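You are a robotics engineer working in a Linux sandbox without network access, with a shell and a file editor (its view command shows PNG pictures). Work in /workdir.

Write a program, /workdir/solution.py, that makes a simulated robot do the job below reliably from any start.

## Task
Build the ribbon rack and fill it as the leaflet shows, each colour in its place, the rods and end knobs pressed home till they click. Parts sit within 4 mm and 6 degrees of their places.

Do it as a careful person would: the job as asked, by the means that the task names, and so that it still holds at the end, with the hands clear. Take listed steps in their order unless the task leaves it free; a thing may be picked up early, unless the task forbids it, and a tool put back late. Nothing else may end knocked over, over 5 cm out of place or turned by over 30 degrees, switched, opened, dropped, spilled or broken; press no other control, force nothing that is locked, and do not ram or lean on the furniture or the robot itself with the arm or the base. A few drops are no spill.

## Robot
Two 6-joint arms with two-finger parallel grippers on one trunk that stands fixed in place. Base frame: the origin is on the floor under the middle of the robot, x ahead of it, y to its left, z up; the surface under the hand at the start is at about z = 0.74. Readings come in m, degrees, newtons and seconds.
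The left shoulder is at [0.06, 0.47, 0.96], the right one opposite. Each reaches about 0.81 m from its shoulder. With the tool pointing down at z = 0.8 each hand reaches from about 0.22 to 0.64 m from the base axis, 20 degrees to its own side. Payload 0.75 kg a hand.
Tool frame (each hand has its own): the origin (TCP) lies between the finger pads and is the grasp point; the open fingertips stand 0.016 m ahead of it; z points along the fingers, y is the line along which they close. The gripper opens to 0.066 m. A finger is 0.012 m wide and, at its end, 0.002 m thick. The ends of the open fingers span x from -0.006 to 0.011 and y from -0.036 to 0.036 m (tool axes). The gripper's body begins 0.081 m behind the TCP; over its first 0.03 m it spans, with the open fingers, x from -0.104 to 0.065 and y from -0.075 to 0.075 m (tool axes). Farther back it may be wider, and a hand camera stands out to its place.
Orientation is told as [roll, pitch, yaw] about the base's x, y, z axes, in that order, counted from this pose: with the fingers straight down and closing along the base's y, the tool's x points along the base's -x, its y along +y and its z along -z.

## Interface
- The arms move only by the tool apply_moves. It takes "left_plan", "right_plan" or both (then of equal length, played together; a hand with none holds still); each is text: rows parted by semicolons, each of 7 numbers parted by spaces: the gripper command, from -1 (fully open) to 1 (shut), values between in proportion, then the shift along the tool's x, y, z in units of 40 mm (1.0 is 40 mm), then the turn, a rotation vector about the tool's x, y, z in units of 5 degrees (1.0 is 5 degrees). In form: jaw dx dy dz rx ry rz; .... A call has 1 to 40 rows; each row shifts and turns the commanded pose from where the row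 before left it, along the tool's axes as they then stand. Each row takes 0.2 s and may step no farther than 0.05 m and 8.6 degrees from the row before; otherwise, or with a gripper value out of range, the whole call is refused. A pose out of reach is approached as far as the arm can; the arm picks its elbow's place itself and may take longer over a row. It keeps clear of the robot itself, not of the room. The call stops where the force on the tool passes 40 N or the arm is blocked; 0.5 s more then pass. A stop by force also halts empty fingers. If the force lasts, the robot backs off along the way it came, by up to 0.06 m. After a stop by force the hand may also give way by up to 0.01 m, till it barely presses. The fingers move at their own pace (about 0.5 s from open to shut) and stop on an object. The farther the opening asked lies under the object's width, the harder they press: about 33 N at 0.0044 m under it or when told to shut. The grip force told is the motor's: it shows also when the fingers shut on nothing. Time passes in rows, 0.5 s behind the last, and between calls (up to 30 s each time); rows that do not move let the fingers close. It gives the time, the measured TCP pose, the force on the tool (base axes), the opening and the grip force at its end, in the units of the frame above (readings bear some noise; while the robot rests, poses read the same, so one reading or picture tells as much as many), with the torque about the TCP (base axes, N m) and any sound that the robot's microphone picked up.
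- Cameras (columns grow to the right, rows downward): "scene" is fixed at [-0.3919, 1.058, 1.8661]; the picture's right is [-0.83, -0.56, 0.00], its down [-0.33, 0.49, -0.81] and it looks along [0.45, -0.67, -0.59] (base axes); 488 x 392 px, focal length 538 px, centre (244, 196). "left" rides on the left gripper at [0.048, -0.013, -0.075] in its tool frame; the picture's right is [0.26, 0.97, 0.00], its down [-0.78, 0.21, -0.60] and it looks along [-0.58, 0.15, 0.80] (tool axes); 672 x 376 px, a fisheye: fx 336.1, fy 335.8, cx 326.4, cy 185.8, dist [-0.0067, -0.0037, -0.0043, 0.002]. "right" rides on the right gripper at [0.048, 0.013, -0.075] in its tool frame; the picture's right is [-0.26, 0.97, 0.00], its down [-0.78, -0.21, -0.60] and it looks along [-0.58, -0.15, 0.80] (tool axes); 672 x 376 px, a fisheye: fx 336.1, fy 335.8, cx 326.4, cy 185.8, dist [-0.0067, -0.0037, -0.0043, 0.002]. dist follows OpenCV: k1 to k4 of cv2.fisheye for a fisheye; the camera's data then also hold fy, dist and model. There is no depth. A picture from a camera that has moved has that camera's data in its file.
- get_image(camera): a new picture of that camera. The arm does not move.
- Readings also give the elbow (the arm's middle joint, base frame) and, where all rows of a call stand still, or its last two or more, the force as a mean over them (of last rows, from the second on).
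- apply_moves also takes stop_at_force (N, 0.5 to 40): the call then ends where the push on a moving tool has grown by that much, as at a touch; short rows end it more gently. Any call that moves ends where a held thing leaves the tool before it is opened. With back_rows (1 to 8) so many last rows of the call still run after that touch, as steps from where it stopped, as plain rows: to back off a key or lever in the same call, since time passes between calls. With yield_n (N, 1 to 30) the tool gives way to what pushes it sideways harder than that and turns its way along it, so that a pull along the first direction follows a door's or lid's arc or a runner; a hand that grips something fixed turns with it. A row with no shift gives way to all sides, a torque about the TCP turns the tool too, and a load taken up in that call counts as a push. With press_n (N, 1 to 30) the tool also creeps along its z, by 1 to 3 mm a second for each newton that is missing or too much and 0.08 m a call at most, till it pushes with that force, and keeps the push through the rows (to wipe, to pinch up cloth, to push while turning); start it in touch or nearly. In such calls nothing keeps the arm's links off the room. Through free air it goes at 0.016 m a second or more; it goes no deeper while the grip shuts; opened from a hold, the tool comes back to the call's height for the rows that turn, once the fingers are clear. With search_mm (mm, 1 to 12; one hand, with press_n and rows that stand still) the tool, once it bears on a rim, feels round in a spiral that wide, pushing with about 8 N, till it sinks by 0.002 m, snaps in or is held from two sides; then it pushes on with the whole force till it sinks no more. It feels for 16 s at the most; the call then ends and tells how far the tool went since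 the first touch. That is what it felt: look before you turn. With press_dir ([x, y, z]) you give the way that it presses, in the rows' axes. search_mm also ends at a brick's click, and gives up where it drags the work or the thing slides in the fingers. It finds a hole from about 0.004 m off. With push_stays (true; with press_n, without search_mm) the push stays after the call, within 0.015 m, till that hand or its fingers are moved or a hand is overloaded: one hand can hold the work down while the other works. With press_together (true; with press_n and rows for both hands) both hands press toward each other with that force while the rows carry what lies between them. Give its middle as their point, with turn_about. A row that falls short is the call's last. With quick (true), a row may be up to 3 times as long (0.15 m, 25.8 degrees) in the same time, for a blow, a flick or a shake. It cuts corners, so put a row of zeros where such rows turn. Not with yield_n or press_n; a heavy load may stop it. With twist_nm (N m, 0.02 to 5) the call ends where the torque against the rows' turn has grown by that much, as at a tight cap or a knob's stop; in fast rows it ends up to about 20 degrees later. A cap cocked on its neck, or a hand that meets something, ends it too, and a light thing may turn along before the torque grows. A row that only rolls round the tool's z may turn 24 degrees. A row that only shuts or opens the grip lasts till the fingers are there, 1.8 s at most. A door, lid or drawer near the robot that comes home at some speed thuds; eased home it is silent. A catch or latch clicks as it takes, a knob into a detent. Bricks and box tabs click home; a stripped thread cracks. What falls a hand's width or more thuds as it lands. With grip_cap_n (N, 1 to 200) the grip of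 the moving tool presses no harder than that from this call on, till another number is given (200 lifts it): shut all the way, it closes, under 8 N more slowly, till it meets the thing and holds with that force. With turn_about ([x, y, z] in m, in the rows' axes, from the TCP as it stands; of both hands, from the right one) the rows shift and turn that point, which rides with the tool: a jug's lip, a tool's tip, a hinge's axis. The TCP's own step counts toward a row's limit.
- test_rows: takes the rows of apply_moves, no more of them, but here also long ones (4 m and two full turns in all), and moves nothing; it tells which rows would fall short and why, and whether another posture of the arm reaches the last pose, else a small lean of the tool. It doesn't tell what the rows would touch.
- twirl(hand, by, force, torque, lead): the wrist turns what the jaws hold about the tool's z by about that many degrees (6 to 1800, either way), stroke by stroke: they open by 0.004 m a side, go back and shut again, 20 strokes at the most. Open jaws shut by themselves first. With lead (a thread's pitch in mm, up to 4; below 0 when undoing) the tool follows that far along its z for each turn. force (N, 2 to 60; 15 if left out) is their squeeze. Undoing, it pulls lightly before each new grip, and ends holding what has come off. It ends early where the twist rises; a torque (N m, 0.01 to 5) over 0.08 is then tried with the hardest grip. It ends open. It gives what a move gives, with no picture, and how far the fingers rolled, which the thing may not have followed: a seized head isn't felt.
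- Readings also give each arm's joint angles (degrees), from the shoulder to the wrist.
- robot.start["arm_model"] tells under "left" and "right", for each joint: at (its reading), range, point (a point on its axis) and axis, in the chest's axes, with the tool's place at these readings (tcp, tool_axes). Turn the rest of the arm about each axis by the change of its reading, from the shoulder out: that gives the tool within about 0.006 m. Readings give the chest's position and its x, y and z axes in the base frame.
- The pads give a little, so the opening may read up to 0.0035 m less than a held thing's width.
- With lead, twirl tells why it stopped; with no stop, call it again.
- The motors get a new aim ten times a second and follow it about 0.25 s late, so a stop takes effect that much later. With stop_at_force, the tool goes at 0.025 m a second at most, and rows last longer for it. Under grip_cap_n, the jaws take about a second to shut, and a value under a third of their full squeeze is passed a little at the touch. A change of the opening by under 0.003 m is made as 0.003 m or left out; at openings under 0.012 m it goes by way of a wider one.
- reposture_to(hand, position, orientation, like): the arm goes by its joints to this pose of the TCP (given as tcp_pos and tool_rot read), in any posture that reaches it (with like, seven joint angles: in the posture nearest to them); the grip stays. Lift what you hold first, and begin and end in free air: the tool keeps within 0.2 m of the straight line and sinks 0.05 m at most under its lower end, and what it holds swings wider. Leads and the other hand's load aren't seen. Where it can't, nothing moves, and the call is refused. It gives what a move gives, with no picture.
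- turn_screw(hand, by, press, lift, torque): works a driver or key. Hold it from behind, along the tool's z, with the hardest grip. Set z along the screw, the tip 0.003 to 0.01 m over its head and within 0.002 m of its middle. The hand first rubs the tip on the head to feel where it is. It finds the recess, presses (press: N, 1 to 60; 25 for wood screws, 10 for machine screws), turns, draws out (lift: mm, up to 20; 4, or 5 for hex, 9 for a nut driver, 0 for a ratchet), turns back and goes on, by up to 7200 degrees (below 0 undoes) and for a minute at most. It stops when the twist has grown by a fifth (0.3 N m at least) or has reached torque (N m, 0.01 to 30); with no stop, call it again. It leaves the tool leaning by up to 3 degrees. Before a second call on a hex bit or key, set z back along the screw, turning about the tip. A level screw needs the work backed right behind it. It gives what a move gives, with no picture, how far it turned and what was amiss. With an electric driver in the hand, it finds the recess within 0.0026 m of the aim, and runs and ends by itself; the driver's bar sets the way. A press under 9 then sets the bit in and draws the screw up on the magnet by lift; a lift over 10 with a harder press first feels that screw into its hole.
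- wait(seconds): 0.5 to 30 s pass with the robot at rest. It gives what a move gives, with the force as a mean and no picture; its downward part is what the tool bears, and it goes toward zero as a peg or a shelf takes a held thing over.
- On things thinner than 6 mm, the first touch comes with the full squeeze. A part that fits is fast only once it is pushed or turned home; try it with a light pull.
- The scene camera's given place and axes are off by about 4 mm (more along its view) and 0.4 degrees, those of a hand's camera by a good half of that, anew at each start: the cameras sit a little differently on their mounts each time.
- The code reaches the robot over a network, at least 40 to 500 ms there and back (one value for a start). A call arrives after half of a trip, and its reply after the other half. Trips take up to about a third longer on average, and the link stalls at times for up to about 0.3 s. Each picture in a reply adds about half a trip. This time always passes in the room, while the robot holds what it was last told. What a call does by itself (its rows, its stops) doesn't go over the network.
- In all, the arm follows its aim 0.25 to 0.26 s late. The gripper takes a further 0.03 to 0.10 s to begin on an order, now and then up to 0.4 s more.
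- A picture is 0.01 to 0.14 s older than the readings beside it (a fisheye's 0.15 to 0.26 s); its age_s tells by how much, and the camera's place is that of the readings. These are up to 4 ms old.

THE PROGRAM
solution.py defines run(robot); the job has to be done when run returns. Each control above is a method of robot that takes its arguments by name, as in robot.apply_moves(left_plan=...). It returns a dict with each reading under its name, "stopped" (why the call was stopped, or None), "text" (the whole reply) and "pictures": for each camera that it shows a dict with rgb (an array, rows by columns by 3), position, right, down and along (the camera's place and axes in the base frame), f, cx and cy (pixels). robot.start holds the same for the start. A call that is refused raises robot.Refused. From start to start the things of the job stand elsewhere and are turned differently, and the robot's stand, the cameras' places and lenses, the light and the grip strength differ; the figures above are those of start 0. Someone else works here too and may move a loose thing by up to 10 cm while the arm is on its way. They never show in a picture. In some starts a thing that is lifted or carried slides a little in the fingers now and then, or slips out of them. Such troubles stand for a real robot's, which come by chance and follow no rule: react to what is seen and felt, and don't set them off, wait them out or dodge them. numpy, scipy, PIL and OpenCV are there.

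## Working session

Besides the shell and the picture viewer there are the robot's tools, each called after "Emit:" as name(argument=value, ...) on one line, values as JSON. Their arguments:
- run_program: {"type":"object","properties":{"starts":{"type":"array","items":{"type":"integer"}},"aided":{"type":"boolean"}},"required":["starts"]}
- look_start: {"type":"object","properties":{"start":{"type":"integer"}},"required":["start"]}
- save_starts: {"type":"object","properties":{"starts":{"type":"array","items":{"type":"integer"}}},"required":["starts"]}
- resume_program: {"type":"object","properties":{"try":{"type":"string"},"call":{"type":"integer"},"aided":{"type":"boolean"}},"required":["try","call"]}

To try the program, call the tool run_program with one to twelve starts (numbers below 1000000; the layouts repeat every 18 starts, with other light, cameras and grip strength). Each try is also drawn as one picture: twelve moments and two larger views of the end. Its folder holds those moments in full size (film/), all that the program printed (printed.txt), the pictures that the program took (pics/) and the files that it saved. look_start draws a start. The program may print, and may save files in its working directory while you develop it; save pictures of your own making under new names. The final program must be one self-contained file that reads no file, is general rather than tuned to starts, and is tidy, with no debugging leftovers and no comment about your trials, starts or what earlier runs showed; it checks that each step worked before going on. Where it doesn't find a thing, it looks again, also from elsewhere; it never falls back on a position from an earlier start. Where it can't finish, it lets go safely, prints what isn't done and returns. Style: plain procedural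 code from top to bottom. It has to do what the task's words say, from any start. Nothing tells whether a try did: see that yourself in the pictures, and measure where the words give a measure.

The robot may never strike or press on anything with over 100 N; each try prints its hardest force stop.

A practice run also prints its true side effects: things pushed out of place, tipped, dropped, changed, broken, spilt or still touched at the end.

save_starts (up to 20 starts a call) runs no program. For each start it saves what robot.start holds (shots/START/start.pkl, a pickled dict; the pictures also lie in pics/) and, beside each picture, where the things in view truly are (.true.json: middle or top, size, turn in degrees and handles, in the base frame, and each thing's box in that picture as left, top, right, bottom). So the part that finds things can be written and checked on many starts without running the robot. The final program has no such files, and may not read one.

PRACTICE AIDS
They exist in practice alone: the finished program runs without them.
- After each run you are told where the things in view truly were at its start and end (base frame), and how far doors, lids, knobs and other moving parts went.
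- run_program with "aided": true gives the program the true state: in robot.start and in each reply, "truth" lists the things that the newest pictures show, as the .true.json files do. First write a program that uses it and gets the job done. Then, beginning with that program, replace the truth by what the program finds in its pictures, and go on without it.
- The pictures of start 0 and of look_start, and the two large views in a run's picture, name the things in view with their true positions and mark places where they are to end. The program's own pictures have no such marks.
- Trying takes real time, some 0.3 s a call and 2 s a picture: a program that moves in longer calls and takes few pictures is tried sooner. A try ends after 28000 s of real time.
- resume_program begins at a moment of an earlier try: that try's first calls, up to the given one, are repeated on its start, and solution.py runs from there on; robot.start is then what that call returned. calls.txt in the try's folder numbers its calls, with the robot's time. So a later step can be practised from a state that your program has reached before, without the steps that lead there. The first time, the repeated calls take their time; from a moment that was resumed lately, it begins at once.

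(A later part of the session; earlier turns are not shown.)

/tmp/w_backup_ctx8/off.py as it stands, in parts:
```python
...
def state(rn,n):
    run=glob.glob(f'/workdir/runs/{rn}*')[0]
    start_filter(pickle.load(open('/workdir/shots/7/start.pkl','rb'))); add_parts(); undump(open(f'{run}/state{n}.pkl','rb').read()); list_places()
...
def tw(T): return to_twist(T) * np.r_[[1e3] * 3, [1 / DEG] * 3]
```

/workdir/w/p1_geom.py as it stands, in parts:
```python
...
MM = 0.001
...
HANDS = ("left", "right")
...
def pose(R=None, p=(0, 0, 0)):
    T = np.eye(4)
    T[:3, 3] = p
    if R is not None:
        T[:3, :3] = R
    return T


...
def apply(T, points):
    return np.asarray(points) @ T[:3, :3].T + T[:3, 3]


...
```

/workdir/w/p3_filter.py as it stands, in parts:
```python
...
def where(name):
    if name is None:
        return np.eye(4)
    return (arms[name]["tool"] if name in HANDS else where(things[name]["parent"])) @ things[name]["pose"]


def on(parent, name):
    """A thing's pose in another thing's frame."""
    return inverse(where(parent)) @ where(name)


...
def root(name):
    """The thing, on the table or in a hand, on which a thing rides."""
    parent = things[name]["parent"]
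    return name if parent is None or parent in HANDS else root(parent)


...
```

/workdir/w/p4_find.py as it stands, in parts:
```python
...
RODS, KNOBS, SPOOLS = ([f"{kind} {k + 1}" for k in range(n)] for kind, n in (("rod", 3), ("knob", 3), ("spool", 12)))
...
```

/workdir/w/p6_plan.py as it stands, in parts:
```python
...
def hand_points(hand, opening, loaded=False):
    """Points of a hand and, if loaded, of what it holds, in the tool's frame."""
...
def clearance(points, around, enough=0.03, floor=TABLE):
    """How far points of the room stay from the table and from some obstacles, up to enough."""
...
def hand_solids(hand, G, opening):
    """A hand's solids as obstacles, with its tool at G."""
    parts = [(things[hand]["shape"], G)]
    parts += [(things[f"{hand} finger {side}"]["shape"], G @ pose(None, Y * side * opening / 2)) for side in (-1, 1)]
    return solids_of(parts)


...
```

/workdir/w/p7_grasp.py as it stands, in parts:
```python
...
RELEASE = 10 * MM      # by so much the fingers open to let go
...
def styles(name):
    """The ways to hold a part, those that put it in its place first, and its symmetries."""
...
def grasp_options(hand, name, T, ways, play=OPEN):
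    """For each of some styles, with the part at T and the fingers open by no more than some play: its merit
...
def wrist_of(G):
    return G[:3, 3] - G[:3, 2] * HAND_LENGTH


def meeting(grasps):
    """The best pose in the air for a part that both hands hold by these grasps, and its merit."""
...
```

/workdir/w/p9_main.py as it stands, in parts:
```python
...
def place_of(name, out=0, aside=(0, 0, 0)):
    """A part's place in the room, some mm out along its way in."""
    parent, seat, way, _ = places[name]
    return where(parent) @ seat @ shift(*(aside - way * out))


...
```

```bash
cd /workdir/w; cat p9_main.py; cat harness.py; cat full.py
```

```text
# ---------------------------------------------------------------- picking parts up

places = {}      # for each part, in the leaflet's order: what it goes on, its pose there, the way in, how many mm it goes in


def list_places():
    places.clear()
    places["upright"] = "base", shift(SLOT_X, SLOT_Y, 0.5), -Z, TENON
    for rod, (x, z) in zip(RODS, ROD_HOLES):
        places[rod] = "upright", shift(x, -UPRIGHT_HALF, z), Y, PEG
    for rod, end, colours in zip(RODS, ROD_ENDS, LEAFLET):
        for k, colour in enumerate(colours):
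            name = next(name for name in SPOOLS if things[name]["shape"]["colour"] == colour and name not in places)
            face = COLLAR + 2 + SPOOL_WIDTH * k
            places[name] = rod, shift(0, -face - SPOOL_WIDTH / 2, 0), Y, end - face
    for rod, end, knob in zip(RODS, ROD_ENDS, KNOBS):
        places[knob] = rod, shift(0, -end, 0), Y, KNOB_HALF
    places["bar"] = "base", shift(BAR_X, BAR_Y, BAR_SHOULDER), -Z, BAR_FOOT - BAR_SHOULDER


def place_of(name, out=0, aside=(0, 0, 0)):
    """A part's place in the room, some mm out along its way in."""
    parent, seat, way, _ = places[name]
    return where(parent) @ seat @ shift(*(aside - way * out))


def short_by(name):
    """How many mm a part still has to go in."""
    return -(inverse(place_of(name)) @ where(name))[:3, 3] @ places[name][2] / MM


def aim_at(hand, name, out, aside=(0, 0, 0)):
    return place_of(name, out, aside) @ on(name, hand)


def check_hold(hands, name, also=()):
    """Lets some hands look how a part lies in the fingers."""
    unsettle(name, 1.5, 1.5)
    marks = follow([snap(hand) for hand in hands], [name, *also])
    if not seen(marks, name, 0.6, 8):
        raise Trouble(f"the {name} does not lie in the fingers as it did")
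    return marks


def let_go(hand, back=50):
    arms[hand]["weight"] = 0
    grip(hand, min(OPEN, arms[hand]["gap"] + RELEASE + MM), 2)
    move(hand, where(hand) @ shift(0, 0, -back), 15)


def close_in(hand, name, way, counted):
    """From before a grasp: looks, moves in, shuts the fingers and lets the part ride on the hand."""
    G, planned = way["grasp"], where(name)
    for back in (24, 0):
        unsettle(root(name), 1.5, 0.5)
        marks = look(hand, [name])
        distance, angle = apart(planned, where(name))
        if not seen(marks, name, 0.6, 8) or distance > 0.015 or angle > 15:
            raise Trouble(f"the {name} is not where it was")
        move(hand, where(name) @ G @ shift(0, 0, -back), 20 if back else 10)
    grip(hand, 0, 4)
    if abs(arms[hand]["gap"] - way["width"] + MM) > 3 * MM:
        grip(hand, way["opening"])
        move(hand, where(hand) @ shift(0, 0, -50), 15)
        raise Trouble(f"the {name} is not between the fingers")
    unsettle(root(name), 1.5, 0.5)
    off = to_twist(on(hand, name) @ G) * [1, 0, 1, 0, 1, 0]
    A = adjoint(counted)
    put(name, hand, from_twist(off) @ inverse(counted), A @ spread([1, 0.15, 1], [0.4, 1.5, 0.4]) @ A.T)
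    arms[hand]["weight"] = 2.5 * (name == "upright")


def take(hand, name, way, counted, meet):
    """One step of a plan: a hand takes a part from where it lies, or from the other hand at a meeting pose."""
    other, before = OTHER[hand], way["grasp"] @ shift(0, 0, -65)
    log("step", hand, name, "merit", round(way["merit"], 2), "G", tw(way["grasp"]).round(), "q", joints_for(hand, (where(name) if meet is None else meet) @ way["grasp"]).round())
    if things[name]["parent"] == hand:
        put(name, hand, inverse(counted), adjoint(counted) @ spread(1, 1) @ adjoint(counted).T)
    elif meet is None:
        clear_way(hand, where(name) @ way["grasp"])
        travel({hand: where(name) @ before}, {hand: way["opening"]})
        close_in(hand, name, way, counted)
        move(hand, raised(hand, where(hand), where(hand)[2, 3] + 0.04), 12)
    else:
        travel({hand: meet @ before}, {hand: way["opening"]})
        travel({other: meet @ on(name, other)})
        check_hold([other], name)
        close_in(hand, name, way, counted)
        let_go(other)


def fetch(name, hands):
    """Gets a part into one of these hands, held so that it can be put in its place. Gives that hand."""
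    for _ in range(3):
        steps, ready = plan_carry(name, place_of(name), hands)
        for hand, way, counted, meet in steps:
            take(hand, name, way, counted, meet)
        if ready:
            return hand
        check_hold([hand], name)
    put_down(hand)
    raise Trouble(f"there is no way to hold the {name} for its place")


# ---------------------------------------------------------------- putting parts in

NUDGES = [(0, 0), (0, 0), (-1.2, 0), (0, -1.2), (0, 1.2), (1.2, 0)]
PRESSED = RODS + KNOBS


def look_at_rack(hand):
    unsettle("base", 1.5, 0.5)
    marks = look(hand, ["base"])
    if agreement(marks, "base")[1] < 0.65:
        raise Trouble("the rack is not where it was")
    return marks


def post_watcher(hand, name):
    """Brings the other hand to where it sees a held part's place from the side."""
    parent, seat, _, depth = places[name]
    other, tools = OTHER[hand], [aim_at(hand, name, out) for out in (0, depth + 35, depth + 70)]
    spot, distance, azimuth = place_of(name)[:3, 3], 0.2, 0
    if parent == "base":
        spot, distance, azimuth = apply(where("base"), seat[:3, 3] * [1, 1, 0]), 0.25, 75 * SIDE[other]
    T = plan_gaze(other, spot, distance, heading(where("base")) + azimuth, 55, tools)
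    clear_way(other, T)
    travel({other: T}, {other: OPEN})
    look_at_rack(other)


def watch(hand, name):
    """Looks at a held part and at the rack; both hands do, unless it is a spool."""
    unsettle("base", 1, 0.3)
    if name != "upright":
        relax("upright", places["upright"][1], 0.75, spread([0.3, 0.3, 0.2], [0.8, 0.1, 0.25]))
    parent = places[name][0]
    if parent in RODS:
        relax(parent, places[parent][1], 0.75, spread([0.15, 0.3, 0.15], [0.6, 0, 0.6]))
    if agreement(check_hold([hand] if name in SPOOLS else [OTHER[hand], hand], name, ["base"]), "base")[1] < 0.65:
        raise Trouble("the rack is not where it was")


def line_up(hand, name, out, aside):
    for _ in range(4):
        move(hand, aim_at(hand, name, out, aside), 10)
        watch(hand, name)
        distance, angle = apart(where(hand), aim_at(hand, name, out, aside))
        if distance < 3.5 * MM and angle < 2.5:
            return
    raise Trouble(f"the {name} does not line up with its place")


def yielding(hand, name):
    """The arm gives more in some directions than in others. Gives how far aside a hand has to aim, for each mm
    that it aims ahead, to push a part straight in."""
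    T, way = place_of(name), places[name][2]
    J = joint_twists(hand, joints_for(hand, aim_at(hand, name, 0)))
    J = T[:3, :3].T @ (J[:3] - skew(T[:3, 3]) @ J[3:])
    give = J @ (way @ J / STIFFNESS)
    return give / (give @ way) - way


def wiggle(hand, name):
    """Works a part that has caught some mm further in, by a straight push with small circles."""
    aside = yielding(hand, name)
    aside *= min(4, 3.5 / np.linalg.norm(aside))
    circles = [turn(places[name][2], angle) @ unit(aside) * 1.5 for angle in range(0, 720, 60)]
    drive({hand: [aim_at(hand, name, short_by(name) - 4, aside + off) for off in circles + [0, -aside / 3]]}, free=False)
    watch(hand, name)
    log("   wiggled", name, aside.round(1), tw(inverse(place_of(name)) @ where(name)).round(1))


def enter(hand, name):
    """Brings a held part past the rim at which it could catch. A close fit is aimed a little to the side from
    which the part slides toward its hole when it touches."""
    _, _, way, depth = places[name]
    rim = depth - TIP * (name in SPOOLS)
    for u, v in NUDGES:
        aside = u * X + v * np.cross(X, way) + (name not in SPOOLS) * unit(yielding(hand, name))
        line_up(hand, name, depth + 7, aside)
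        log("   lined up", name, aside.round(1), tw(inverse(place_of(name, depth + 7, aside)) @ where(name)).round(1), "hold", tw(on(hand, name)).round(1))
        for deep, enough in ((8, 4),) if name in SPOOLS else ((4.5, 1.5), (8.5, 4.5)):
            move(hand, aim_at(hand, name, rim - deep, aside * (deep < 8.5)), 3, free=False)
            watch(hand, name)
            log("   entered", name, deep, round(rim - short_by(name), 1), tw(inverse(place_of(name)) @ where(name)).round(1))
            if short_by(name) > rim - enough - 1:
                wiggle(hand, name)
            if short_by(name) > rim - enough:
                break
        else:
            return
        back_out(hand, name)
    raise Trouble(f"the {name} catches at its place")


def back_out(hand, name):
    way = place_of(name)[:3, :3] @ places[name][2]
    move(hand, moved(where(hand), -way * (places[name][3] + 14 - short_by(name)) * MM), 5, free=False)


def brace_at(off):
    return where("upright") @ shift(0, off, 0) @ world["brace"]


def steady(name, G):
    """Sets the left hand's shut fingertips behind the upright, in line with a part that the right hand will
    press with its tool at G."""
    parent, seat = places[name][:2]
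    world["brace"] = plan_brace((seat if parent == "upright" else places[parent][1])[:3, 3], place_of(name) @ G)
    log("   brace", tw(world["brace"]).round())
    travel({"left": brace_at(30)}, {"left": 0})
    for off in (7, 1):
        look_at_rack("left")
        move("left", brace_at(off), 10, free=off > 1)


def press(name, G, most):
    """Presses a rod or a knob home against the left hand, harder and harder, till it clicks."""
    axis = where("upright")[:3, 1]
    try:
        for force in range(4, most + 1, 4):
            if world["clicked"]:
                break
            push_with("left", -axis * (force + 4), apply(where("left"), [0.004, 0, 0.0157]))
            push_with("right", axis * force, place_of(name)[:3, 3])
            drive({"left": [brace_at(0)], "right": [place_of(name) @ G]}, free=False)
            log("   push", force, "short", tw(inverse(place_of(name)) @ where("right") @ inverse(G)).round(1))
    except Trouble as trouble:
        print(f"{name}: {trouble}")
    for hand in HANDS:
        push_with(hand)
    drive({"left": [brace_at(2)], "right": [where("right")]}, free=False)
    things[name]["fast"] = world["clicked"]


def shove(name):
    """Presses a knob that sits on its rod home with the right hand's shut fingertips."""
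    ways = [style((0, -KNOB_HALF - 6, 0), 90, lean, 11, 0, 0, play=0) for lean in (35, 45, 55)]
    G = max(grasp_options("right", name, place_of(name, -5), ways), key=lambda way: way["merit"])["grasp"]
    world["clicked"] = False
    steady(name, G)
    travel({"right": place_of(name, 25) @ G}, {"right": 0})
    for out in (9, 3):
        look_at_rack("right")
        move("right", place_of(name, out) @ G, 8, free=out > 3)
    press(name, G, 32)
    move("right", place_of(name, 25) @ G, 10, free=False)


def insert(name):
    """Takes a part to its place, puts it in and lets go."""
    parent, seat, _, depth = places[name]
    hand = fetch(name, HANDS if name == "upright" else ["right"])
    mark("held " + name)
    if name in SPOOLS:
        clear_way(hand, aim_at(hand, name, 0))
    else:
        post_watcher(hand, name)
    travel({hand: aim_at(hand, name, depth + 35)})
    watch(hand, name)
    world["clicked"] = False
    try:
        enter(hand, name)
        if name in PRESSED:
            steady(name, on(name, hand))
            press(name, on(name, hand), 32 if name in RODS else 12)
            if name in RODS and not things[name]["fast"]:
                raise Trouble(f"the {name} has not clicked")
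        else:
            move(hand, aim_at(hand, name, -2.5 * (parent == "base")), 8 if name in SPOOLS else 4, free=False)
            if name not in SPOOLS:
                watch(hand, name)
            log("   seated", name, tw(inverse(place_of(name)) @ where(name)).round(1))
            if short_by(name) > (3 if name in SPOOLS else 1.5):
                wiggle(hand, name)
            if short_by(name) > 3 or not near_place(name, 6):
                raise Trouble(f"the {name} stops short of its place")
    except Trouble:
        if held_by(hand) and short_by(name) < depth + 5:
            back_out(hand, name)
        raise
    if name in SPOOLS:
        put(name, parent, seat @ shift(0, 0, -1.8), spread([0.3, 1, 0.2], [1, 0, 1]))
    else:
        put(name, parent, seat, spread([0.3, 1, 0.3], 1) if name in PRESSED else spread(1, 1))
    let_go(hand)
    marks = look_at_rack(hand)
    log("   placed", name, "%d/%.2f" % support(marks.get(name, NO_MARKS)), tw(inverse(place_of(name)) @ where(name)).round(1), "base", tw(where("base")).round(1))
    if not seen(marks, name, 0.6, 8) or not in_place(name):
        raise Trouble(f"the {name} is not seen in its place")


def near_place(name, mm):
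    T = inverse(place_of(name)) @ where(name)
    return np.linalg.norm(T[:3, 3]) < mm * MM and abs(T[1, 1]) > np.cos(6 * DEG)


def in_place(name):
    """Whether a part lies in its place, as far as is known."""
    return not lost(name) and root(name) == "base" and near_place(name, 4.5)


def done(name):
    return in_place(name) and (name not in PRESSED or things[name].get("fast"))


def install(name):
    for attempt in range(6):
        try:
            if attempt:
                for hand in HANDS:
                    make_room(hand)
                locate("base")
                if attempt > 1:
                    compare_arms()
                if things[name]["parent"] not in HANDS:
                    locate(name)
            if not in_place(name):
                insert(name)
            if name in KNOBS and not things[name].get("fast"):
                shove(name)
            if not done(name):
                raise Trouble(f"the {name} has not clicked")
            mark("done " + name)
            return
        except Trouble as trouble:
            print(f"{name}: {trouble}")
            log("TROUBLE", name, trouble)
    raise Trouble(f"the {name} would not go in")


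# ---------------------------------------------------------------- the job

def put_down(hand):
    """Sets what a hand holds on a free spot of the table."""
    around, points = obstacles(hand), hand_points(hand, arms[hand]["gap"], True)
    poses = [tool_pose(world["middle"] + [x, y, 0], bearing(hand, world["middle"] + [x, y, 0]), 15)
             for x in np.arange(-0.14, 0.2, 0.04) for y in np.arange(-0.5, 0.51, 0.04)]
    poses = [moved(T, Z * (TABLE + 2 * MM - apply(T, points)[:, 2].min())) for T in poses]
    T = max(poses, key=lambda T: min(clearance(apply(T, points), around, 0.05, 0), ease(hand, T) / 200))
    clear_way(hand, T)
    travel({hand: moved(T, Z * 0.03)})
    move(hand, T, 6, free=False)
    hand_over(held_by(hand), None)
    let_go(hand)


def inspect():
    """Looks at the rack from both sides. Gives the parts that are not in their places."""
    counts = {name: np.zeros(2) for name in places}
    for hand, azimuth in (("right", 50), ("left", -40)):
        make_room(OTHER[hand])
        travel({hand: plan_gaze(hand, apply(where("base"), [0, 0.02, 0.05]), 0.3, azimuth, 45)}, {hand: OPEN})
        for name, marks in look_at_rack(hand).items():
            points, share = support(marks)
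            counts[name] = counts.get(name, 0) + np.array([points, points * share])
    log("   inspect", {name: counts[name].round() for name in places})
    return [name for name in places if not done(name) or counts[name][1] < 0.4 * counts[name][0] - 4]


def build():
    survey()
    list_places()
    mark("surveyed")
    place_base()
    mark("based")
    for name in places:
        install(name)


def run(robot):
    start_arms(robot)
    add_parts()
    job()


def job():
    try:
        build()
        wrong = inspect()
    except (Trouble, world["robot"].Refused) as trouble:
        print(f"Given up: {trouble}.")
        log("GIVEN UP", trouble)
        wrong = [name for name in places if not done(name)] or ["the rack"]
    for hand in HANDS:
        try:
            if held_by(hand):
                put_down(hand)
            make_room(hand)
        except Trouble as trouble:
            print(f"{hand} hand: {trouble}")
    print("Not done: " + ", ".join(wrong) if wrong else "The rack is built and filled.")


# ---------------------------------------------------------------- dev harness
import pickle, time, traceback, base64, zlib
np.set_printoptions(precision=2, suppress=True, linewidth=200)
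LOG, TXT = [], open('log.txt', 'w')
def log(*a): print(*a, file=TXT, flush=True)
def tw(T): return to_twist(T) * np.r_[[1e3] * 3, [1 / DEG] * 3]
def wtw(A, B):
    "B relative to A, in room axes"
    return np.r_[(B[:3, 3] - A[:3, 3]) * 1e3, rotation_vector(B[:3, :3] @ A[:3, :3].T) / DEG]
def sup(view): return ' '.join(f"{n.replace('finger','f').replace('spool ','s').replace(' ','').replace('left','').replace('right','')}:{c:.0f}/{s:.2f}" for n,m in view['marks'].items() for c,s in [support(m)] if 'finger' not in n or s<0.85)
def dump():
    return pickle.dumps(({n: {k: v for k, v in t.items() if k != 'shape'} | {'colour': t['shape'] and t['shape']['colour']} for n, t in things.items()}, arms, {k: v for k, v in world.items() if k not in ('robot', 'reply')}))
def undump(b):
    T, A, W = pickle.loads(b)
    new = np.concatenate([np.r_[things[n]['at']] for n in T] + [np.r_[arms[h]['at']] for h in A]); old = np.concatenate([np.r_[t.pop('at')] for t in list(T.values()) + list(A.values())])
    C = np.zeros_like(world['cov']); C[np.ix_(new, new)] = W['cov'][np.ix_(old, old)]; W['cov'] = C
    for n, t in T.items():
        c = t.pop('colour'); things[n].update(t)
        if c: things[n]['shape']['colour'] = c
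    for h in A: arms[h].update(A[h])
    world.update(W)
class Rec:
    def __init__(s, robot): s.robot = robot; s.start = robot.start; s.Refused = robot.Refused; s.n = CALL0; s.p = 0
    def __getattr__(s, name):
        def f(**kw):
            r = getattr(s.robot, name)(**kw); s.n += 1
            if name == 'get_image':
                p = dict(r['pictures'][kw['camera']]); cv2.imwrite(f'v{s.n:04d}.png', p.pop('rgb')[:, :, ::-1])
                LOG.append(dict(n=s.n, name=name, hand=kw['camera'], picture=p, truth=r.get('truth')))
            else:
                LOG.append(dict(n=s.n, name=name, kw=kw, reply={k: v for k, v in r.items() if k != 'pictures'}, aim={h: arms[h]['aim'] for h in HANDS}, ways={h: arms[h]['ways'] for h in HANDS}))
                snd = [l for l in r['text'].split('\n') if 'sound' in l.lower() or 'hear' in l.lower()]
                snd += [l for l in r['text'].split('\n') if 'out of reach' in l]
                if snd or r['stopped']: log('  #%d' % s.n, 'STOP' if r['stopped'] else '', r['stopped'] or '', *snd)
            return r
        return f
CALL0 = 0
_make_view, _follow, _drive, _try_poses = make_view, follow, drive, try_poses
def make_view(hand, picture):
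    v = _make_view(hand, picture); v['log'] = LOG[-1]; v['log']['state'] = zlib.compress(dump(), 1) if KEEP else None; return v
KEEP = True
def follow(views, names):
    r = _follow(views, names)
    for view in views: view['log']['marks'] = view['marks']; view['log']['names'] = list(names); log('  #%d' % view['log']['n'], view['hand'][0], 'see', sup(view))
    return r
def try_poses(view, name, candidates, cov):
    r = _try_poses(view, name, candidates, cov); view['log']['marks'] = view['marks']; log('  #%d' % view['log']['n'], view['hand'][0], 'see try', name, len(candidates), tw(where(name)).round(), sup(view)); return r
def drive(paths, *a, **k):
    _drive(paths, *a, **k); r = world['reply']
    for h, p in paths.items():
        log('  #%d' % world['robot'].n, h[0], 't%.0f' % r['clock'], 'n%d' % len(p), 'at', (where(h)[:3, 3] * 1e3).round(0), 'err', wtw(p[-1], where(h)).round(1) if p else '', 'F', r[h + '_wrist_force'], 'gap %.1f' % (r[h + '_finger_gap'] * 1e3), 'g', r[h + '_grip_force'])
def mark(tag):
    n = world['robot'].n; log('==', tag, 'call', n); open(f'state{n}.pkl', 'wb').write(dump())
def run(robot):
    t = time.time(); robot = Rec(robot)
    try:
        start_arms(robot); add_parts()
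        if STATE: undump(zlib.decompress(base64.b64decode(STATE))); take_reply(robot.start)
        main()
    except Exception:
        log(traceback.format_exc()); print(traceback.format_exc()[-600:])
    finally:
        mark('end'); pickle.dump(LOG, open('log.pkl', 'wb')); print('calls', robot.n, 'real %.0f' % (time.time() - t))
def main():
    job()
```

```bash
cd /workdir; grep -nE "==|step|brace|lined|entered|wiggled|push|seated|placed|TROUBLE|STOP|heard|GIVEN" runs/028_start252/log.txt | awk -F: '$1>0' | sed -n '/done knob 1/,$p' | cut -c1-200 | head -50; cat w/off.py; cat w/sh.py; cat w/z2.py
```

```text
647:== done knob 1 call 464
648:step left knob 2 merit 0.7 G [  -0.   -3.   12. -116.  116.   21.] q [ 47.  45.  79. -15.  71. 141.]
657:step left knob 2 merit 1 G [  -0.   -3.   12. -116.  116.   21.] q [ 47.  42.  77. -14.  76. 140.]
658:step right knob 2 merit 0.8 G [-11.   8.   2.  89.  39.  24.] q [ 40.  21.  96.  81.  44. -34.]
670:step right knob 2 merit 1 G [ -0.   8.  10.  97.  97. -46.] q [ 40.  22.  93.  76.  45. -29.]
671:step left knob 2 merit 0.8 G [   9.  -10.    5.   70. -122. -100.] q [ 45.  23.  79.  37.  53. -98.]
687:TROUBLE knob 2 there is no way to hold the knob 2 for its place
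698:step left knob 2 merit 0.66 G [  3.  -7.   8. -94. 110.  66.] q [  9.  49.  72. -11.  41. -24.]
701:TROUBLE knob 2 the knob 2 is not where it was
716:step left knob 2 merit 0.64 G [  5. -10.   9. -91. 116.  76.] q [ 12.  48.  76. -23.  37. -19.]
719:TROUBLE knob 2 the knob 2 is not where it was
734:step left knob 2 merit 0.64 G [  4. -10.  10. -94. 110.  66.] q [  9.  49.  72. -11.  41. -27.]
737:TROUBLE knob 2 the knob 2 is not where it was
752:step left knob 2 merit 0.64 G [  1.  -7.   8. -96. 104.  55.] q [  7.  51.  68.  -1.  45. -27.]
761:step left knob 2 merit 1 G [  0. -15.   1. -64.  74.  79.] q [  8.  47.  66.  -3.  50. -21.]
762:step right knob 2 merit 0.82 G [-12.   1.  -2.  72.  47.  60.] q [ 45.  24.  78.  35.  53. -62.]
774:step right knob 2 merit 1 G [  0.   2.  13. 116. 116. -22.] q [ 45.  27.  72.  34.  60. -72.]
775:step left knob 2 merit 0.8 G [-11. -10.   2. -89.  39. -24.] q [ 40.  21.  96.  81.  44. -35.]
791:TROUBLE knob 2 there is no way to hold the knob 2 for its place
806:step left knob 2 merit 0.66 G [  1.  -7.   8. -96. 104.  55.] q [  7.  49.  71.  -2.  43. -26.]
811:TROUBLE knob 2 the knob 2 is not where it was
812:GIVEN UP the knob 2 would not go in
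815:== end call 611
import sys,pickle,time,os; os.environ['OPENBLAS_NUM_THREADS']='1'; sys.path.insert(0,'/workdir/w')
from mont import mont
import glob
exec(compile(''.join(open(f).read() for f in sorted(glob.glob('/workdir/w/p[1-9]_*.py'))),'core','exec'))
np.set_printoptions(precision=2,suppress=True,linewidth=170)
def overlay(view,sc=2,text=''):
    im=cv2.resize(np.clip(view['image'][:,:,::-1],0,255).astype(np.uint8),None,fx=sc,fy=sc,interpolation=cv2.INTER_CUBIC)
    for m in view['marks'].values():
        for u0,u1,k,g in m:
            cv2.circle(im,(int((u0+.5)*sc*8-4),int((u1+.5)*sc*8-4)),9,((0,255,0) if k!=1 else (255,255,0)) if g else ((0,0,255) if k!=1 else (255,0,255)),-1,cv2.LINE_AA,3)
    im=cv2.rotate(im,cv2.ROTATE_180); cv2.putText(im,text,(5,18),0,0.6,(0,255,255),1); return im
def sup(view): return ' '.join(f"{n.replace('finger','f').replace('spool ','s').replace(' ','')}:{c:.0f}/{s:.2f}" for n,m in view['marks'].items() for c,s in [support(m)])
class Geo:
    """collects edge residuals and solves for offsets of faces"""
    def __init__(s): s.rows=[]; s.cols={}
    def add(s,v,width=6):
        names=[n for n in v['marks'] if seen(v,n)]
        if not names: return
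        e=visible_edges(v,names); eye=v['hand']+' eye'
        off,sc=edge_candidates(v,e,names,np.full(len(e['kind']),float(width)))
        sl=edge_slopes(v,e,[on(eye,n) for n in names])[1][:,:3]*MM
        for i in range(len(sc)):
            n=names[e['thing'][i]]
            if 'finger' in n or sc[i,0]<0.3 or sc[i,1]>0.7*sc[i,0]: continue
            E=things[n]['shape']['edges']; p=e['local'][i]; d=np.linalg.norm(E[:,:3]-p,axis=1); k=d.argmin(); p=p/MM; kind=n.split()[0]; row={}
            def radial():
                if kind=='bar': c=np.array([0,np.sign(p[1])*50,p[2]])
                elif kind=='upright': c=min([np.array([x,p[1],z]) for x,z in ROD_HOLES],key=lambda c:np.linalg.norm(c-p))
                elif kind=='base': c=np.array([BAR_X,BAR_Y+np.sign(p[1]-BAR_Y)*BAR_LEGS,0])
                else: c=np.array([0,p[1],0])
                return c,unit(p-c),np.linalg.norm(p-c)
            if d[k]<1e-7: faces=[E[k,6:9],E[k,9:12]]
            else: faces=[None]
            for j,f in enumerate(faces):
                c,u,r=radial()
                if f is None or (j==1 and abs(abs(f@u)-1)<1e-4 and r<30 and (kind in('rod','knob','spool') or r<6)):
                    row[kind,'r',round(r,1)]=sl[i]@u
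                    if kind in('upright','base'):
                        for a in ((0,2) if kind=='upright' else (0,1)): row[kind,'hole%.0f,%.0f'%(c[0],c[1]),'xyz'[a]]=sl[i][a]
                else:
                    g=f*np.sign(f[abs(f).argmax()]); row[kind,str(g.round(1)+0),round(g@p,1)]=sl[i]@g
            s.rows.append((row,off[i,0]))
    def solve(s,only=None):
        keys=sorted({k for r,_ in s.rows for k in r},key=str); ix={k:i for i,k in enumerate(keys)}
        A=np.zeros((len(s.rows),len(keys))); b=np.array([o for _,o in s.rows])
        for i,(r,_) in enumerate(s.rows):
            for k,x in r.items(): A[i,ix[k]]=x
        x=np.zeros(len(keys))
        for c in (5,3,2,1,.6,.6):
            w=1/(1+((b-A@x)/c)**2)**2; H=A.T@(A*w[:,None])+np.eye(len(keys))*0.3; x=np.linalg.solve(H,A.T@(w*b))
        sd=np.sqrt(np.diag(np.linalg.inv(H))); last=None
        for k,d,e in zip(keys,x,sd):
            if e<0.6 and (not only or k[0] in only):
                if k[0]!=last: print('\n'+k[0],end=': '); last=k[0]
                print(k[1],k[2],'%+.2f'%d,end=' | ')
        print()
import zlib,types
def undump(b):
    T, A, W = pickle.loads(b)
    new = np.concatenate([np.r_[things[n]['at']] for n in T] + [np.r_[arms[h]['at']] for h in A]); old = np.concatenate([np.r_[t.pop('at')] for t in list(T.values()) + list(A.values())])
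    C = np.zeros_like(world['cov']); C[np.ix_(new, new)] = W['cov'][np.ix_(old, old)]; W['cov'] = C
    for n, t in T.items():
        c = t.pop('colour'); things[n].update(t)
        if c and things[n]['shape']: things[n]['shape']['colour'] = c
    for h in A: arms[h].update(A[h])
    world.update(W)
def log(*a): print(*a)
def mark(t): pass
def state(rn,n):
    run=glob.glob(f'/workdir/runs/{rn}*')[0]
    start_filter(pickle.load(open('/workdir/shots/7/start.pkl','rb'))); add_parts(); undump(open(f'{run}/state{n}.pkl','rb').read()); list_places()
_logs={}
def runlog(rn):
    run=glob.glob(f'/workdir/runs/{rn}*')[0]
    if run not in _logs: _logs[run]={e['n']:e for e in pickle.load(open(run+'/log.pkl','rb'))}
    return run,_logs[run]
def load(rn,n):
    "the filter as it was at picture n of a run, and the view"
    run,L=runlog(rn); e=L[n]
    start_filter(pickle.load(open('/workdir/shots/7/start.pkl','rb'))); add_parts(); undump(zlib.decompress(e['state']))
    p=dict(e['picture']); p['rgb']=cv2.imread(f'{run}/v{n:04d}.png')[:,:,::-1]
    return make_view(e['hand'],p)
def tw(T): return to_twist(T) * np.r_[[1e3] * 3, [1 / DEG] * 3]
"""sh.py RUN cols scale call.. : overlays of a run's pictures -> a.png"""
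import sys,glob,pickle,cv2,numpy as np
from mont import mont
run=glob.glob(f'/workdir/runs/{sys.argv[1]}*')[0]; L={e['n']:e for e in pickle.load(open(run+'/log.pkl','rb'))}
sc=float(sys.argv[3]); ims=[]
for a in sys.argv[4:]:
    n=int(a.rstrip('p')); e=L[n]; im=cv2.resize(cv2.imread(f'{run}/v{n:04d}.png'),None,fx=sc,fy=sc,interpolation=cv2.INTER_CUBIC)
    if not a.endswith('p'):
      for m in e.get('marks',{}).values():
        for u0,u1,k,g in m: cv2.circle(im,(int((u0+.5)*sc*8-4),int((u1+.5)*sc*8-4)),8,((0,255,0) if k!=1 else (255,255,0)) if g else ((0,0,255) if k!=1 else (255,0,255)),-1,cv2.LINE_AA,3)
    if e['hand']!='scene': im=cv2.rotate(im,cv2.ROTATE_180)
    cv2.putText(im,f"{n} {e['hand']}",(5,18),0,0.6,(0,255,255),1); ims.append(im)
mont(ims,'/workdir/w/a.png',int(sys.argv[2]),1)
"""z2.py RUN scale call:x,y,w,h[:gain] .. : raw crops above, with marks below -> a.png"""
import sys,glob,pickle,cv2,numpy as np
from mont import mont
run=glob.glob(f'/workdir/runs/{sys.argv[1]}*')[0]; L={e['n']:e for e in pickle.load(open(run+'/log.pkl','rb'))}
sc=float(sys.argv[2]); ims=[[],[]]
for a in sys.argv[3:]:
  for mk in (0,1):
    p=a.split(':'); n=int(p[0]); x,y,w,h=map(int,p[1].split(',')); g=float(p[2]) if len(p)>2 else 1
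    im=cv2.resize(np.clip(cv2.imread(f'{run}/v{n:04d}.png')*g,0,255).astype(np.uint8),None,fx=sc,fy=sc,interpolation=cv2.INTER_CUBIC)
    for m in L[n].get('marks',{}).values() if mk else ():
        for u0,u1,k,gd in m[:,:4]: cv2.circle(im,(int((u0+.5)*sc*8-4),int((u1+.5)*sc*8-4)),12,((0,255,0) if k!=1 else (255,255,0)) if gd else ((0,0,255) if k!=1 else (255,0,255)),-1,cv2.LINE_AA,3)
    im=cv2.rotate(im,cv2.ROTATE_180)[int(y*sc):int((y+h)*sc),int(x*sc):int((x+w)*sc)]; ims[mk].append(np.ascontiguousarray(im))
mont(ims[0]+ims[1],'/workdir/w/a.png',len(ims[0]),1)
```

```bash
cd /workdir; sed -n '640,700p' runs/028_start252/log.txt | cut -c1-230; cat > w/t30.py <<'E'
from off import *
import sys
state(sys.argv[1],int(sys.argv[2]))
print('base',tw(where('base')).round(1))
for name in KNOBS:
    ways=styles(name)[0]
    ends=grasp_options('right',name,place_of(name),[w for w in ways if w['last']],RELEASE)
    print(name,'place',tw(place_of(name)).round(), 'ends',[round(w['merit'],2) for w in ends])
    if root(name)=='mat':
      for h in HANDS:
        print('  starts',h,[round(w['merit'],2) for w in grasp_options(h,name,where(name),ways)])
E
cd w; python3 t30.py 028_start252 464
```

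```text
  #462   heard: snap
  #462 l t819 n1 at [355.  51. 819.] err [ 2.1  0.5  0.   0.1 -0.3  0.2] F [2.5, 20.0, -0.4] gap 0.0 g 22.9
  #462 r t819 n1 at [ 331. -111.  819.] err [ 1.5 -2.2 -0.4 -0.2  0.1 -0.1] F [-7.0, -22.4, 0.7] gap 0.0 g 22.9
   push 12 short [ 1.8 -1.9 -0.4 -0.2  0.1 -0.1]
  #463 l t820 n1 at [353.  53. 819.] err [-0.5  0.4  0.1 -0.2 -0.1  0.1] F [3.8, -3.5, -3.9] gap 0.0 g 22.8
  #463 r t820 n1 at [ 333. -111.  819.] err [ 1.5 -0.5  0.4  0.2 -0.3  0. ] F [1.1, -0.9, -0.9] gap 0.0 g 22.3
  #464 r t822 n3 at [ 326. -133.  817.] err [-0.3  0.7 -1.1  0.  -0.1 -0.1] F [3.1, 3.6, -3.4] gap 0.0 g 22.7
== done knob 1 call 464
step left knob 2 merit 0.7 G [  -0.   -3.   12. -116.  116.   21.] q [ 47.  45.  79. -15.  71. 141.]
  #466 l t836 n37 at [404. 149. 833.] err [-2.2 -0.2 -0.1  0.  -0.1  0.1] F [1.4, -1.3, 1.3] gap 42.3 g 0.1
  #467 l see mat:77/0.99 bar:159/0.94 knob2:42/0.86
  #468 l t838 n3 at [406. 163. 795.] err [-1.  -0.8  0.9 -0.  -0.2 -0.2] F [0.6, -0.6, 2.3] gap 42.3 g 0.1
  #469 l see mat:68/0.99 bar:146/0.95 knob2:48/0.77 knob3:12/1.00
  #470 l t840 n3 at [407. 172. 773.] err [-0.2 -0.4  1.2 -0.  -0.2 -0. ] F [0.7, -0.9, 1.9] gap 42.3 g 0.1
  #471 l t842 n0 at [407. 172. 773.] err  F [-0.3, 0.1, 5.4] gap 24.8 g 29.0
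  #472 l t844 n4 at [408. 171. 812.] err [ 0.6 -1.3 -0.2  0.2  0.3  0.2] F [1.4, -1.4, -2.4] gap 24.8 g 29.0
  #473 l see mat:61/0.98 bar:163/0.92 knob2:23/0.96
step left knob 2 merit 1 G [  -0.   -3.   12. -116.  116.   21.] q [ 47.  42.  77. -14.  76. 140.]
step right knob 2 merit 0.8 G [-11.   8.   2.  89.  39.  24.] q [ 40.  21.  96.  81.  44. -34.]
  #474 r t849 n12 at [ 391.  -70. 1026.] err [-0.8  0.8  1.4  0.3 -0.4  0.1] F [-0.9, 0.3, -3.1] gap 42.3 g 0.0
  #475 l t857 n33 at [ 391.    9. 1004.] err [ 1.6  2.8  2.7 -0.  -0.3  0.4] F [1.4, -0.6, -2.8] gap 24.8 g 29.2
  #476 l see tray:83/1.00 base:49/0.92 knob1:8/0.75 knob2:23/0.83 s2:10/1.00 s8:19/1.00 s9:16/1.00 s10:17/1.00 s12:9/1.00
  #477 r see mat:25/1.00 base:27/1.00 up:47/0.98 rod2:7/0.90 rod3:8/1.00 knob2:49/0.96 knob3:6/1.00 s1:12/1.00 s2:7/1.00 s3:21/1.00 s4:20/0.95 s5:21/1.00 s6:6/1.00 s7:13/1.00 s8:8/0.88 s9:8/1.00 s10:47/1.00 s11:7/1.00 s12:36/0.78
  #478 r t859 n3 at [ 394.  -31. 1010.] err [-0.   0.6 -0.2  0.2  0.2 -0.3] F [-5.1, -3.9, 0.2] gap 42.3 g 0.0
  #479 r see mat:15/1.00 base:37/1.00 up:45/1.00 rod2:10/0.69 knob2:50/0.94 knob3:13/1.00 s1:8/0.00 s2:11/1.00 s3:23/1.00 s4:27/0.96 s5:25/1.00 s6:9/1.00 s7:8/1.00 s9:13/0.62 s10:45/1.00 s11:8/1.00 s12:16/0.94
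  #480 r t862 n3 at [ 394.  -11. 1001.] err [ 0.2  0.1  0.1  0.3 -0.   0. ] F [-4.0, -5.6, -0.3] gap 42.3 g 0.0
  #481 r t863 n0 at [ 395.  -10. 1002.] err  F [-3.0, -4.9, 2.0] gap 24.8 g 28.6
  #482 l t865 n0 at [ 392.    7. 1009.] err  F [4.4, -4.0, 0.5] gap 36.0 g 0.1
  #483 l t866 n4 at [ 391.   37. 1049.] err [ 0.2  1.6 -0.2  0.4 -0.3  0.1] F [-0.7, -0.8, -3.8] gap 36.0 g 0.0
  #484 r see mat:30/1.00 base:37/1.00 up:48/1.00 rod2:5/0.00 knob2:39/0.95 knob3:16/1.00 s1:7/0.29 s2:15/1.00 s3:27/0.89 s4:27/1.00 s5:28/1.00 s6:11/0.73 s7:10/1.00 s10:32/1.00 s11:9/1.00 s12:12/0.92
step right knob 2 merit 1 G [ -0.   8.  10.  97.  97. -46.] q [ 40.  22.  93.  76.  45. -29.]
step left knob 2 merit 0.8 G [   9.  -10.    5.   70. -122. -100.] q [ 45.  23.  79.  37.  53. -98.]
  #485 l t870 n2 at [ 391.   53. 1051.] err [ 1.5  1.   0.6  0.  -0.2 -0. ] F [6.8, -4.8, 0.9] gap 43.0 g 0.1
  #486 r t872 n5 at [392. -11. 996.] err [ 0.7  0.   0.8 -0.1 -0.   0.1] F [0.8, 0.9, 1.9] gap 24.8 g 29.4
  #487 r see mat:23/1.00 up:59/0.98 knob2:39/1.00 s1:32/0.91 s3:17/1.00 s5:15/1.00 s7:33/1.00 s12:15/0.93
  #488 l see tray:71/1.00 base:18/1.00 knob2:31/0.97 s8:7/1.00
  #489 l t874 n3 at [ 390.   26. 1020.] err [ 0.7  1.4 -1.1  0.1 -0.3 -0. ] F [-4.5, 5.7, -1.0] gap 43.0 g 0.1
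  #490 l see tray:77/0.99 base:26/1.00 knob1:7/0.57 knob2:32/0.88 s8:13/0.92
  #491 l t876 n3 at [ 390.    8. 1001.] err [ 0.6  0.4 -0.7  0.  -0.2  0.2] F [-4.2, 4.2, -0.5] gap 43.0 g 0.1
  #492 l t878 n0 at [ 390.    7. 1001.] err  F [-4.0, 5.2, -0.6] gap 24.8 g 28.5
  #493 r t879 n0 at [393. -12. 994.] err  F [0.4, 1.0, 1.9] gap 35.7 g 0.0
  #494 r t881 n4 at [ 393.  -59. 1011.] err [ 0.3  0.3  0.1  0.   0.  -0. ] F [5.3, 4.8, -1.0] gap 35.7 g 0.0
  #495 l see tray:89/1.00 base:27/1.00 knob1:8/0.75 knob2:23/0.96 s8:13/1.00
  #496 l t887 n17 at [629. 406. 803.] err [-0.9  0.6  0.5 -0.1 -0.  -0.1] F [-7.9, 0.3, 1.7] gap 24.8 g 29.3
  #497 l t889 n6 at [631. 406. 773.] err [ 1.5 -0.1  0.3 -0.1  0.1 -0.2] F [-7.6, 0.7, 1.5] gap 24.8 g 28.8
  #498 l t891 n0 at [631. 406. 773.] err  F [-0.8, -0.8, 0.0] gap 36.0 g 0.0
  #499 l t893 n4 at [619. 407. 820.] err [ 0.2 -0.2 -1.2 -0.  -0.1 -0. ] F [8.7, -1.0, -2.4] gap 36.0 g 0.1
TROUBLE knob 2 there is no way to hold the knob 2 for its place
  #500 l t896 n11 at [ 301.  360. 1029.] err [ 1.3 -0.1 -0.7  0.  -0.3  0.2] F [5.0, -1.8, 1.8] gap 36.0 g 0.0
  #501 r t900 n11 at [ 299. -360. 1030.] err [-1.   0.2 -0.3  0.  -0.   0.1] F [3.9, 2.4, 0.0] gap 35.7 g 0.1
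  #502 r t902 n5 at [ 295. -177. 1013.] err [-1.2  0.3  1.   0.2  0.   0. ] F [-3.7, -4.2, -0.8] gap 65.8 g 0.1
  #503 r see mat:16/0.94 tray:83/1.00 base:96/0.99 up:42/0.93 rod2:5/0.79 rod3:5/1.00 knob1:20/1.00 knob2:8/0.00 s1:17/1.00 s2:11/0.91 s3:17/0.76 s4:18/0.89 s5:17/0.88 s6:9/0.67 s7:17/0.88 s8:27/1.00 s9:16/0.94 s10:43/0.98 s11:4/0
  #504 r t905 n5 at [274. -99. 971.] err [-0.   1.1  0.3  0.  -0.2  0.1] F [-2.0, -6.9, -2.6] gap 65.8 g 0.1
  #505 r see mat:10/0.90 tray:107/1.00 base:109/0.97 bar:32/0.65 up:53/1.00 rod2:9/0.44 rod3:6/0.83 knob1:24/1.00 s1:16/0.88 s2:18/0.94 s3:19/1.00 s4:17/1.00 s5:19/1.00 s6:6/0.50 s7:16/1.00 s8:27/1.00 s9:17/1.00 s10:31/1.00 s11:8/
  #506 l t908 n7 at [505. 417. 938.] err [-1.5 -1.6  2.  -0.1 -0.1  0.2] F [-6.1, -0.2, -0.8] gap 65.8 g 0.1
  #507 l see mat:40/1.00 knob2:18/1.00
  #508 l t911 n5 at [595. 437. 853.] err [-2.   0.3 -1.4  0.  -0.   0. ] F [-6.5, 0.5, 1.1] gap 65.8 g 0.1
  #509 l see knob2:36/0.81
step left knob 2 merit 0.66 G [  3.  -7.   8. -94. 110.  66.] q [  9.  49.  72. -11.  41. -24.]
  #510 l t915 n3 at [619. 398. 829.] err [-1.6  0.1  0.3 -0.2  0.1  0. ] F [0.5, 0.1, 2.6] gap 43.0 g 0.2
  #511 l see mat:7/1.00 knob2:38/0.76
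base [395.4 -52.6 768.3   0.1   0.1  -8. ]
knob 1 place [332. -89. 809.   1.  -0.  -8.] ends [np.float64(-0.08), np.float64(0.81), np.float64(0.78), np.float64(0.79), np.float64(0.77), np.float64(0.7), np.float64(0.67), np.float64(0.1), np.float64(-0.93), np.float64(-0.61), -1, -1, -1, -1]
knob 2 place [407. -82. 844.   1.  -0.  -8.] ends [np.float64(-0.18), np.float64(0.84), np.float64(0.8), np.float64(0.71), np.float64(0.78), np.float64(0.71), np.float64(0.68), np.float64(0.02), np.float64(-0.94), np.float64(-0.66), -1, -1, -1, -1]
  starts left [np.float64(0.52), np.float64(0.07), np.float64(0.7), np.float64(-0.07), np.float64(0.43), -1, -1, np.float64(0.52), np.float64(-0.31), np.float64(0.01), np.float64(-0.46), np.float64(-0.09), np.float64(-0.39), np.float64(-0.47)]
  starts right [np.float64(-0.63), np.float64(-0.73), np.float64(-0.7), np.float64(-0.75), np.float64(-0.7), -1, -1, np.float64(-0.63), np.float64(-0.73), np.float64(-0.7), np.float64(-0.75), np.float64(-0.7), np.float64(-0.69), np.float64(-0.65)]
knob 3 place [481. -74. 880.   1.  -0.  -8.] ends [np.float64(-0.17), np.float64(0.83), np.float64(0.8), np.float64(0.7), np.float64(0.79), np.float64(0.72), np.float64(0.69), np.float64(-0.0), np.float64(-0.93), np.float64(-0.65), -1, -1, -1, -1]
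  starts left [np.float64(0.73), np.float64(-0.73), np.float64(-0.7), -1, -1, -1, -1, np.float64(-0.92), np.float64(0.05), np.float64(0.59), np.float64(-0.09), np.float64(0.3), np.float64(-0.22), np.float64(-0.1)]
  starts right [np.float64(-0.63), np.float64(-0.73), np.float64(-0.7), -1, -1, -1, -1, np.float64(-0.92), np.float64(-0.73), np.float64(-0.7), np.float64(-0.75), np.float64(-0.7), np.float64(-0.68), np.float64(-0.65)]
```

```bash
cd /workdir/w; cat > t31.py <<'E'
from off import *
import sys,collections
state(sys.argv[1],int(sys.argv[2])); name=sys.argv[3]
print('bar on mat',tw(on('mat','bar')).round())
ways=styles(name)[0]
ends=grasp_options('right',name,place_of(name),[w for w in ways if w['last']],RELEASE)
up=pose(None,2*Z)
for i,a in enumerate(ways):
    around = hand_solids('left', up @ a["grasp"], a["width"] + 0.008)
    row=[]
    for j,b in enumerate(ends[:7]):
        if b['merit']<=0: continue
        points = hand_points('right', b["opening"]); best=(-9,)
        for k,S in enumerate(styles(name)[1]):
            G=S@ways[j]['grasp']
            if G[:3, 2] @ a["grasp"][:3, 2] < -0.5 or np.linalg.norm(wrist_of(G) - wrist_of(a["grasp"])) < 0.19: continue
            clear = clearance(apply(up @ G, points), around)
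            bodies = clearance(apply(up @ G, points[points[:, 2] < -0.04]), around, 0.05)
            w=min(1, clear / (5 * MM), (bodies - 0.01) / 0.03)
            room=meeting({'left': a["grasp"], 'right': G})[1] if w>0 else 0
            best=max(best,(round(w*min(room,1) if w>0 else w,2),k*10,round(clear/MM,1),round(bodies/MM),round(room,2)))
        row.append(tuple(map(float,best)))
    print(i,row)
E
python3 t31.py 028_start252 464 "knob 2"; python3 sh.py 028_start252 2 1 467 469 509 511
```

```text
bar on mat [-116. -147.   39.   -1.    0.  141.]
0 [(-0.91, 250.0, -4.5, 19.0, 0.0), (-0.84, 240.0, -4.2, 31.0, 0.0), (-1.03, 240.0, -5.2, 28.0, 0.0), (-0.73, 240.0, -3.6, 30.0, 0.0), (-0.57, 230.0, -2.9, 34.0, 0.0), (-0.34, 300.0, -1.1, 0.0, 0.0)]
1 [(-1.04, 230.0, -5.2, 23.0, 0.0), (-0.97, 240.0, -4.8, 18.0, 0.0), (-0.78, 230.0, -3.9, 21.0, 0.0), (-0.66, 210.0, -3.3, 37.0, 0.0), (-0.65, 200.0, -3.2, 39.0, 0.0), (-0.62, 180.0, -3.1, 42.0, 0.0)]
2 [(-1.03, 230.0, -5.2, 26.0, 0.0), (-0.7, 230.0, -3.5, 29.0, 0.0), (-0.61, 210.0, -3.0, 35.0, 0.0), (-0.58, 210.0, -2.9, 39.0, 0.0), (-0.58, 180.0, -2.9, 40.0, 0.0), (-0.47, 180.0, -2.4, 43.0, 0.0)]
3 [(-0.77, 210.0, -3.8, 31.0, 0.0), (-0.69, 210.0, -3.4, 35.0, 0.0), (-0.63, 200.0, -3.1, 35.0, 0.0), (-0.61, 180.0, -3.0, 41.0, 0.0), (-0.62, 200.0, -3.1, 20.0, 0.0), (-0.62, 180.0, -3.1, 29.0, 0.0)]
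4 [(-0.7, 220.0, -3.5, 29.0, 0.0), (-0.7, 230.0, -3.5, 21.0, 0.0), (-0.52, 210.0, -2.6, 31.0, 0.0), (-0.42, 180.0, -2.1, 42.0, 0.0), (-0.42, 180.0, -2.1, 30.0, 0.0), (-0.39, 180.0, -1.9, 30.0, 0.0)]
5 [(-0.61, 180.0, -3.1, 40.0, 0.0), (-0.64, 200.0, -3.2, 39.0, 0.0), (-0.59, 180.0, -2.9, 27.0, 0.0), (-0.63, 180.0, -3.2, 28.0, 0.0), (-0.62, 180.0, -3.1, 7.0, 0.0), (-0.62, 190.0, -3.1, 8.0, 0.0)]
6 [(-0.47, 180.0, -2.4, 40.0, 0.0), (-0.37, 180.0, -1.8, 41.0, 0.0), (-0.27, 180.0, -1.4, 31.0, 0.0), (-0.32, 180.0, -1.6, 31.0, 0.0), (-0.3, 180.0, -1.5, 10.0, 0.0), (-0.36, 180.0, -1.8, 11.0, 0.0)]
7 [(-0.91, 250.0, -4.5, 17.0, 0.0), (-0.84, 240.0, -4.2, 27.0, 0.0), (-1.03, 240.0, -5.2, 25.0, 0.0), (-0.73, 240.0, -3.6, 29.0, 0.0), (-0.57, 230.0, -2.9, 32.0, 0.0), (-0.64, 230.0, -3.2, 35.0, 0.0)]
8 [(-1.12, 250.0, -5.6, 20.0, 0.0), (-1.13, 280.0, -5.7, 1.0, 0.0), (-0.58, 280.0, -2.9, -1.0, 0.0), (-0.4, 290.0, -2.0, -1.0, 0.0), (0.1, 280.0, 1.5, 13.0, 1.02), (0.2, 280.0, 2.5, 16.0, 1.02)]
9 [(-0.84, 250.0, -4.2, 22.0, 0.0), (-0.85, 250.0, -4.3, 25.0, 0.0), (-0.63, 290.0, -3.1, -3.0, 0.0), (-0.36, 300.0, -0.9, -1.0, 0.0), (0.18, 280.0, 1.9, 16.0, 1.03), (0.35, 270.0, 1.8, 21.0, 1.07)]
10 [(-0.52, 280.0, -2.6, 1.0, 0.0), (-0.38, 290.0, -1.9, -1.0, 0.0), (0.08, 280.0, 0.7, 12.0, 1.04), (0.17, 280.0, 2.4, 15.0, 1.03), (0.58, 290.0, 3.1, 27.0, 1.05), (0.69, 290.0, 5.4, 31.0, 1.05)]
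11 [(-0.34, 280.0, -1.7, 4.0, 0.0), (-0.32, 290.0, -0.2, 0.0, 0.0), (0.17, 280.0, 2.5, 15.0, 1.06), (0.32, 270.0, 1.9, 20.0, 0.99), (0.61, 80.0, 5.6, 29.0, 0.97), (0.76, 290.0, 4.9, 33.0, 1.07)]
12 [(0.08, 270.0, 0.4, 14.0, 1.07), (0.18, 270.0, 1.4, 15.0, 1.06), (0.46, 290.0, 3.6, 24.0, 1.07), (0.59, 290.0, 6.8, 28.0, 1.06), (0.44, 290.0, 2.8, 36.0, 0.78), (0.85, 300.0, 4.7, 38.0, 0.92)]
13 [(0.17, 270.0, 1.8, 15.0, 1.09), (0.29, 270.0, 2.8, 19.0, 1.08), (0.52, 290.0, 5.0, 26.0, 1.08), (0.64, 290.0, 8.2, 29.0, 1.08), (0.67, 70.0, 4.2, 38.0, 0.79), (0.89, 300.0, 6.0, 39.0, 0.91)]
```

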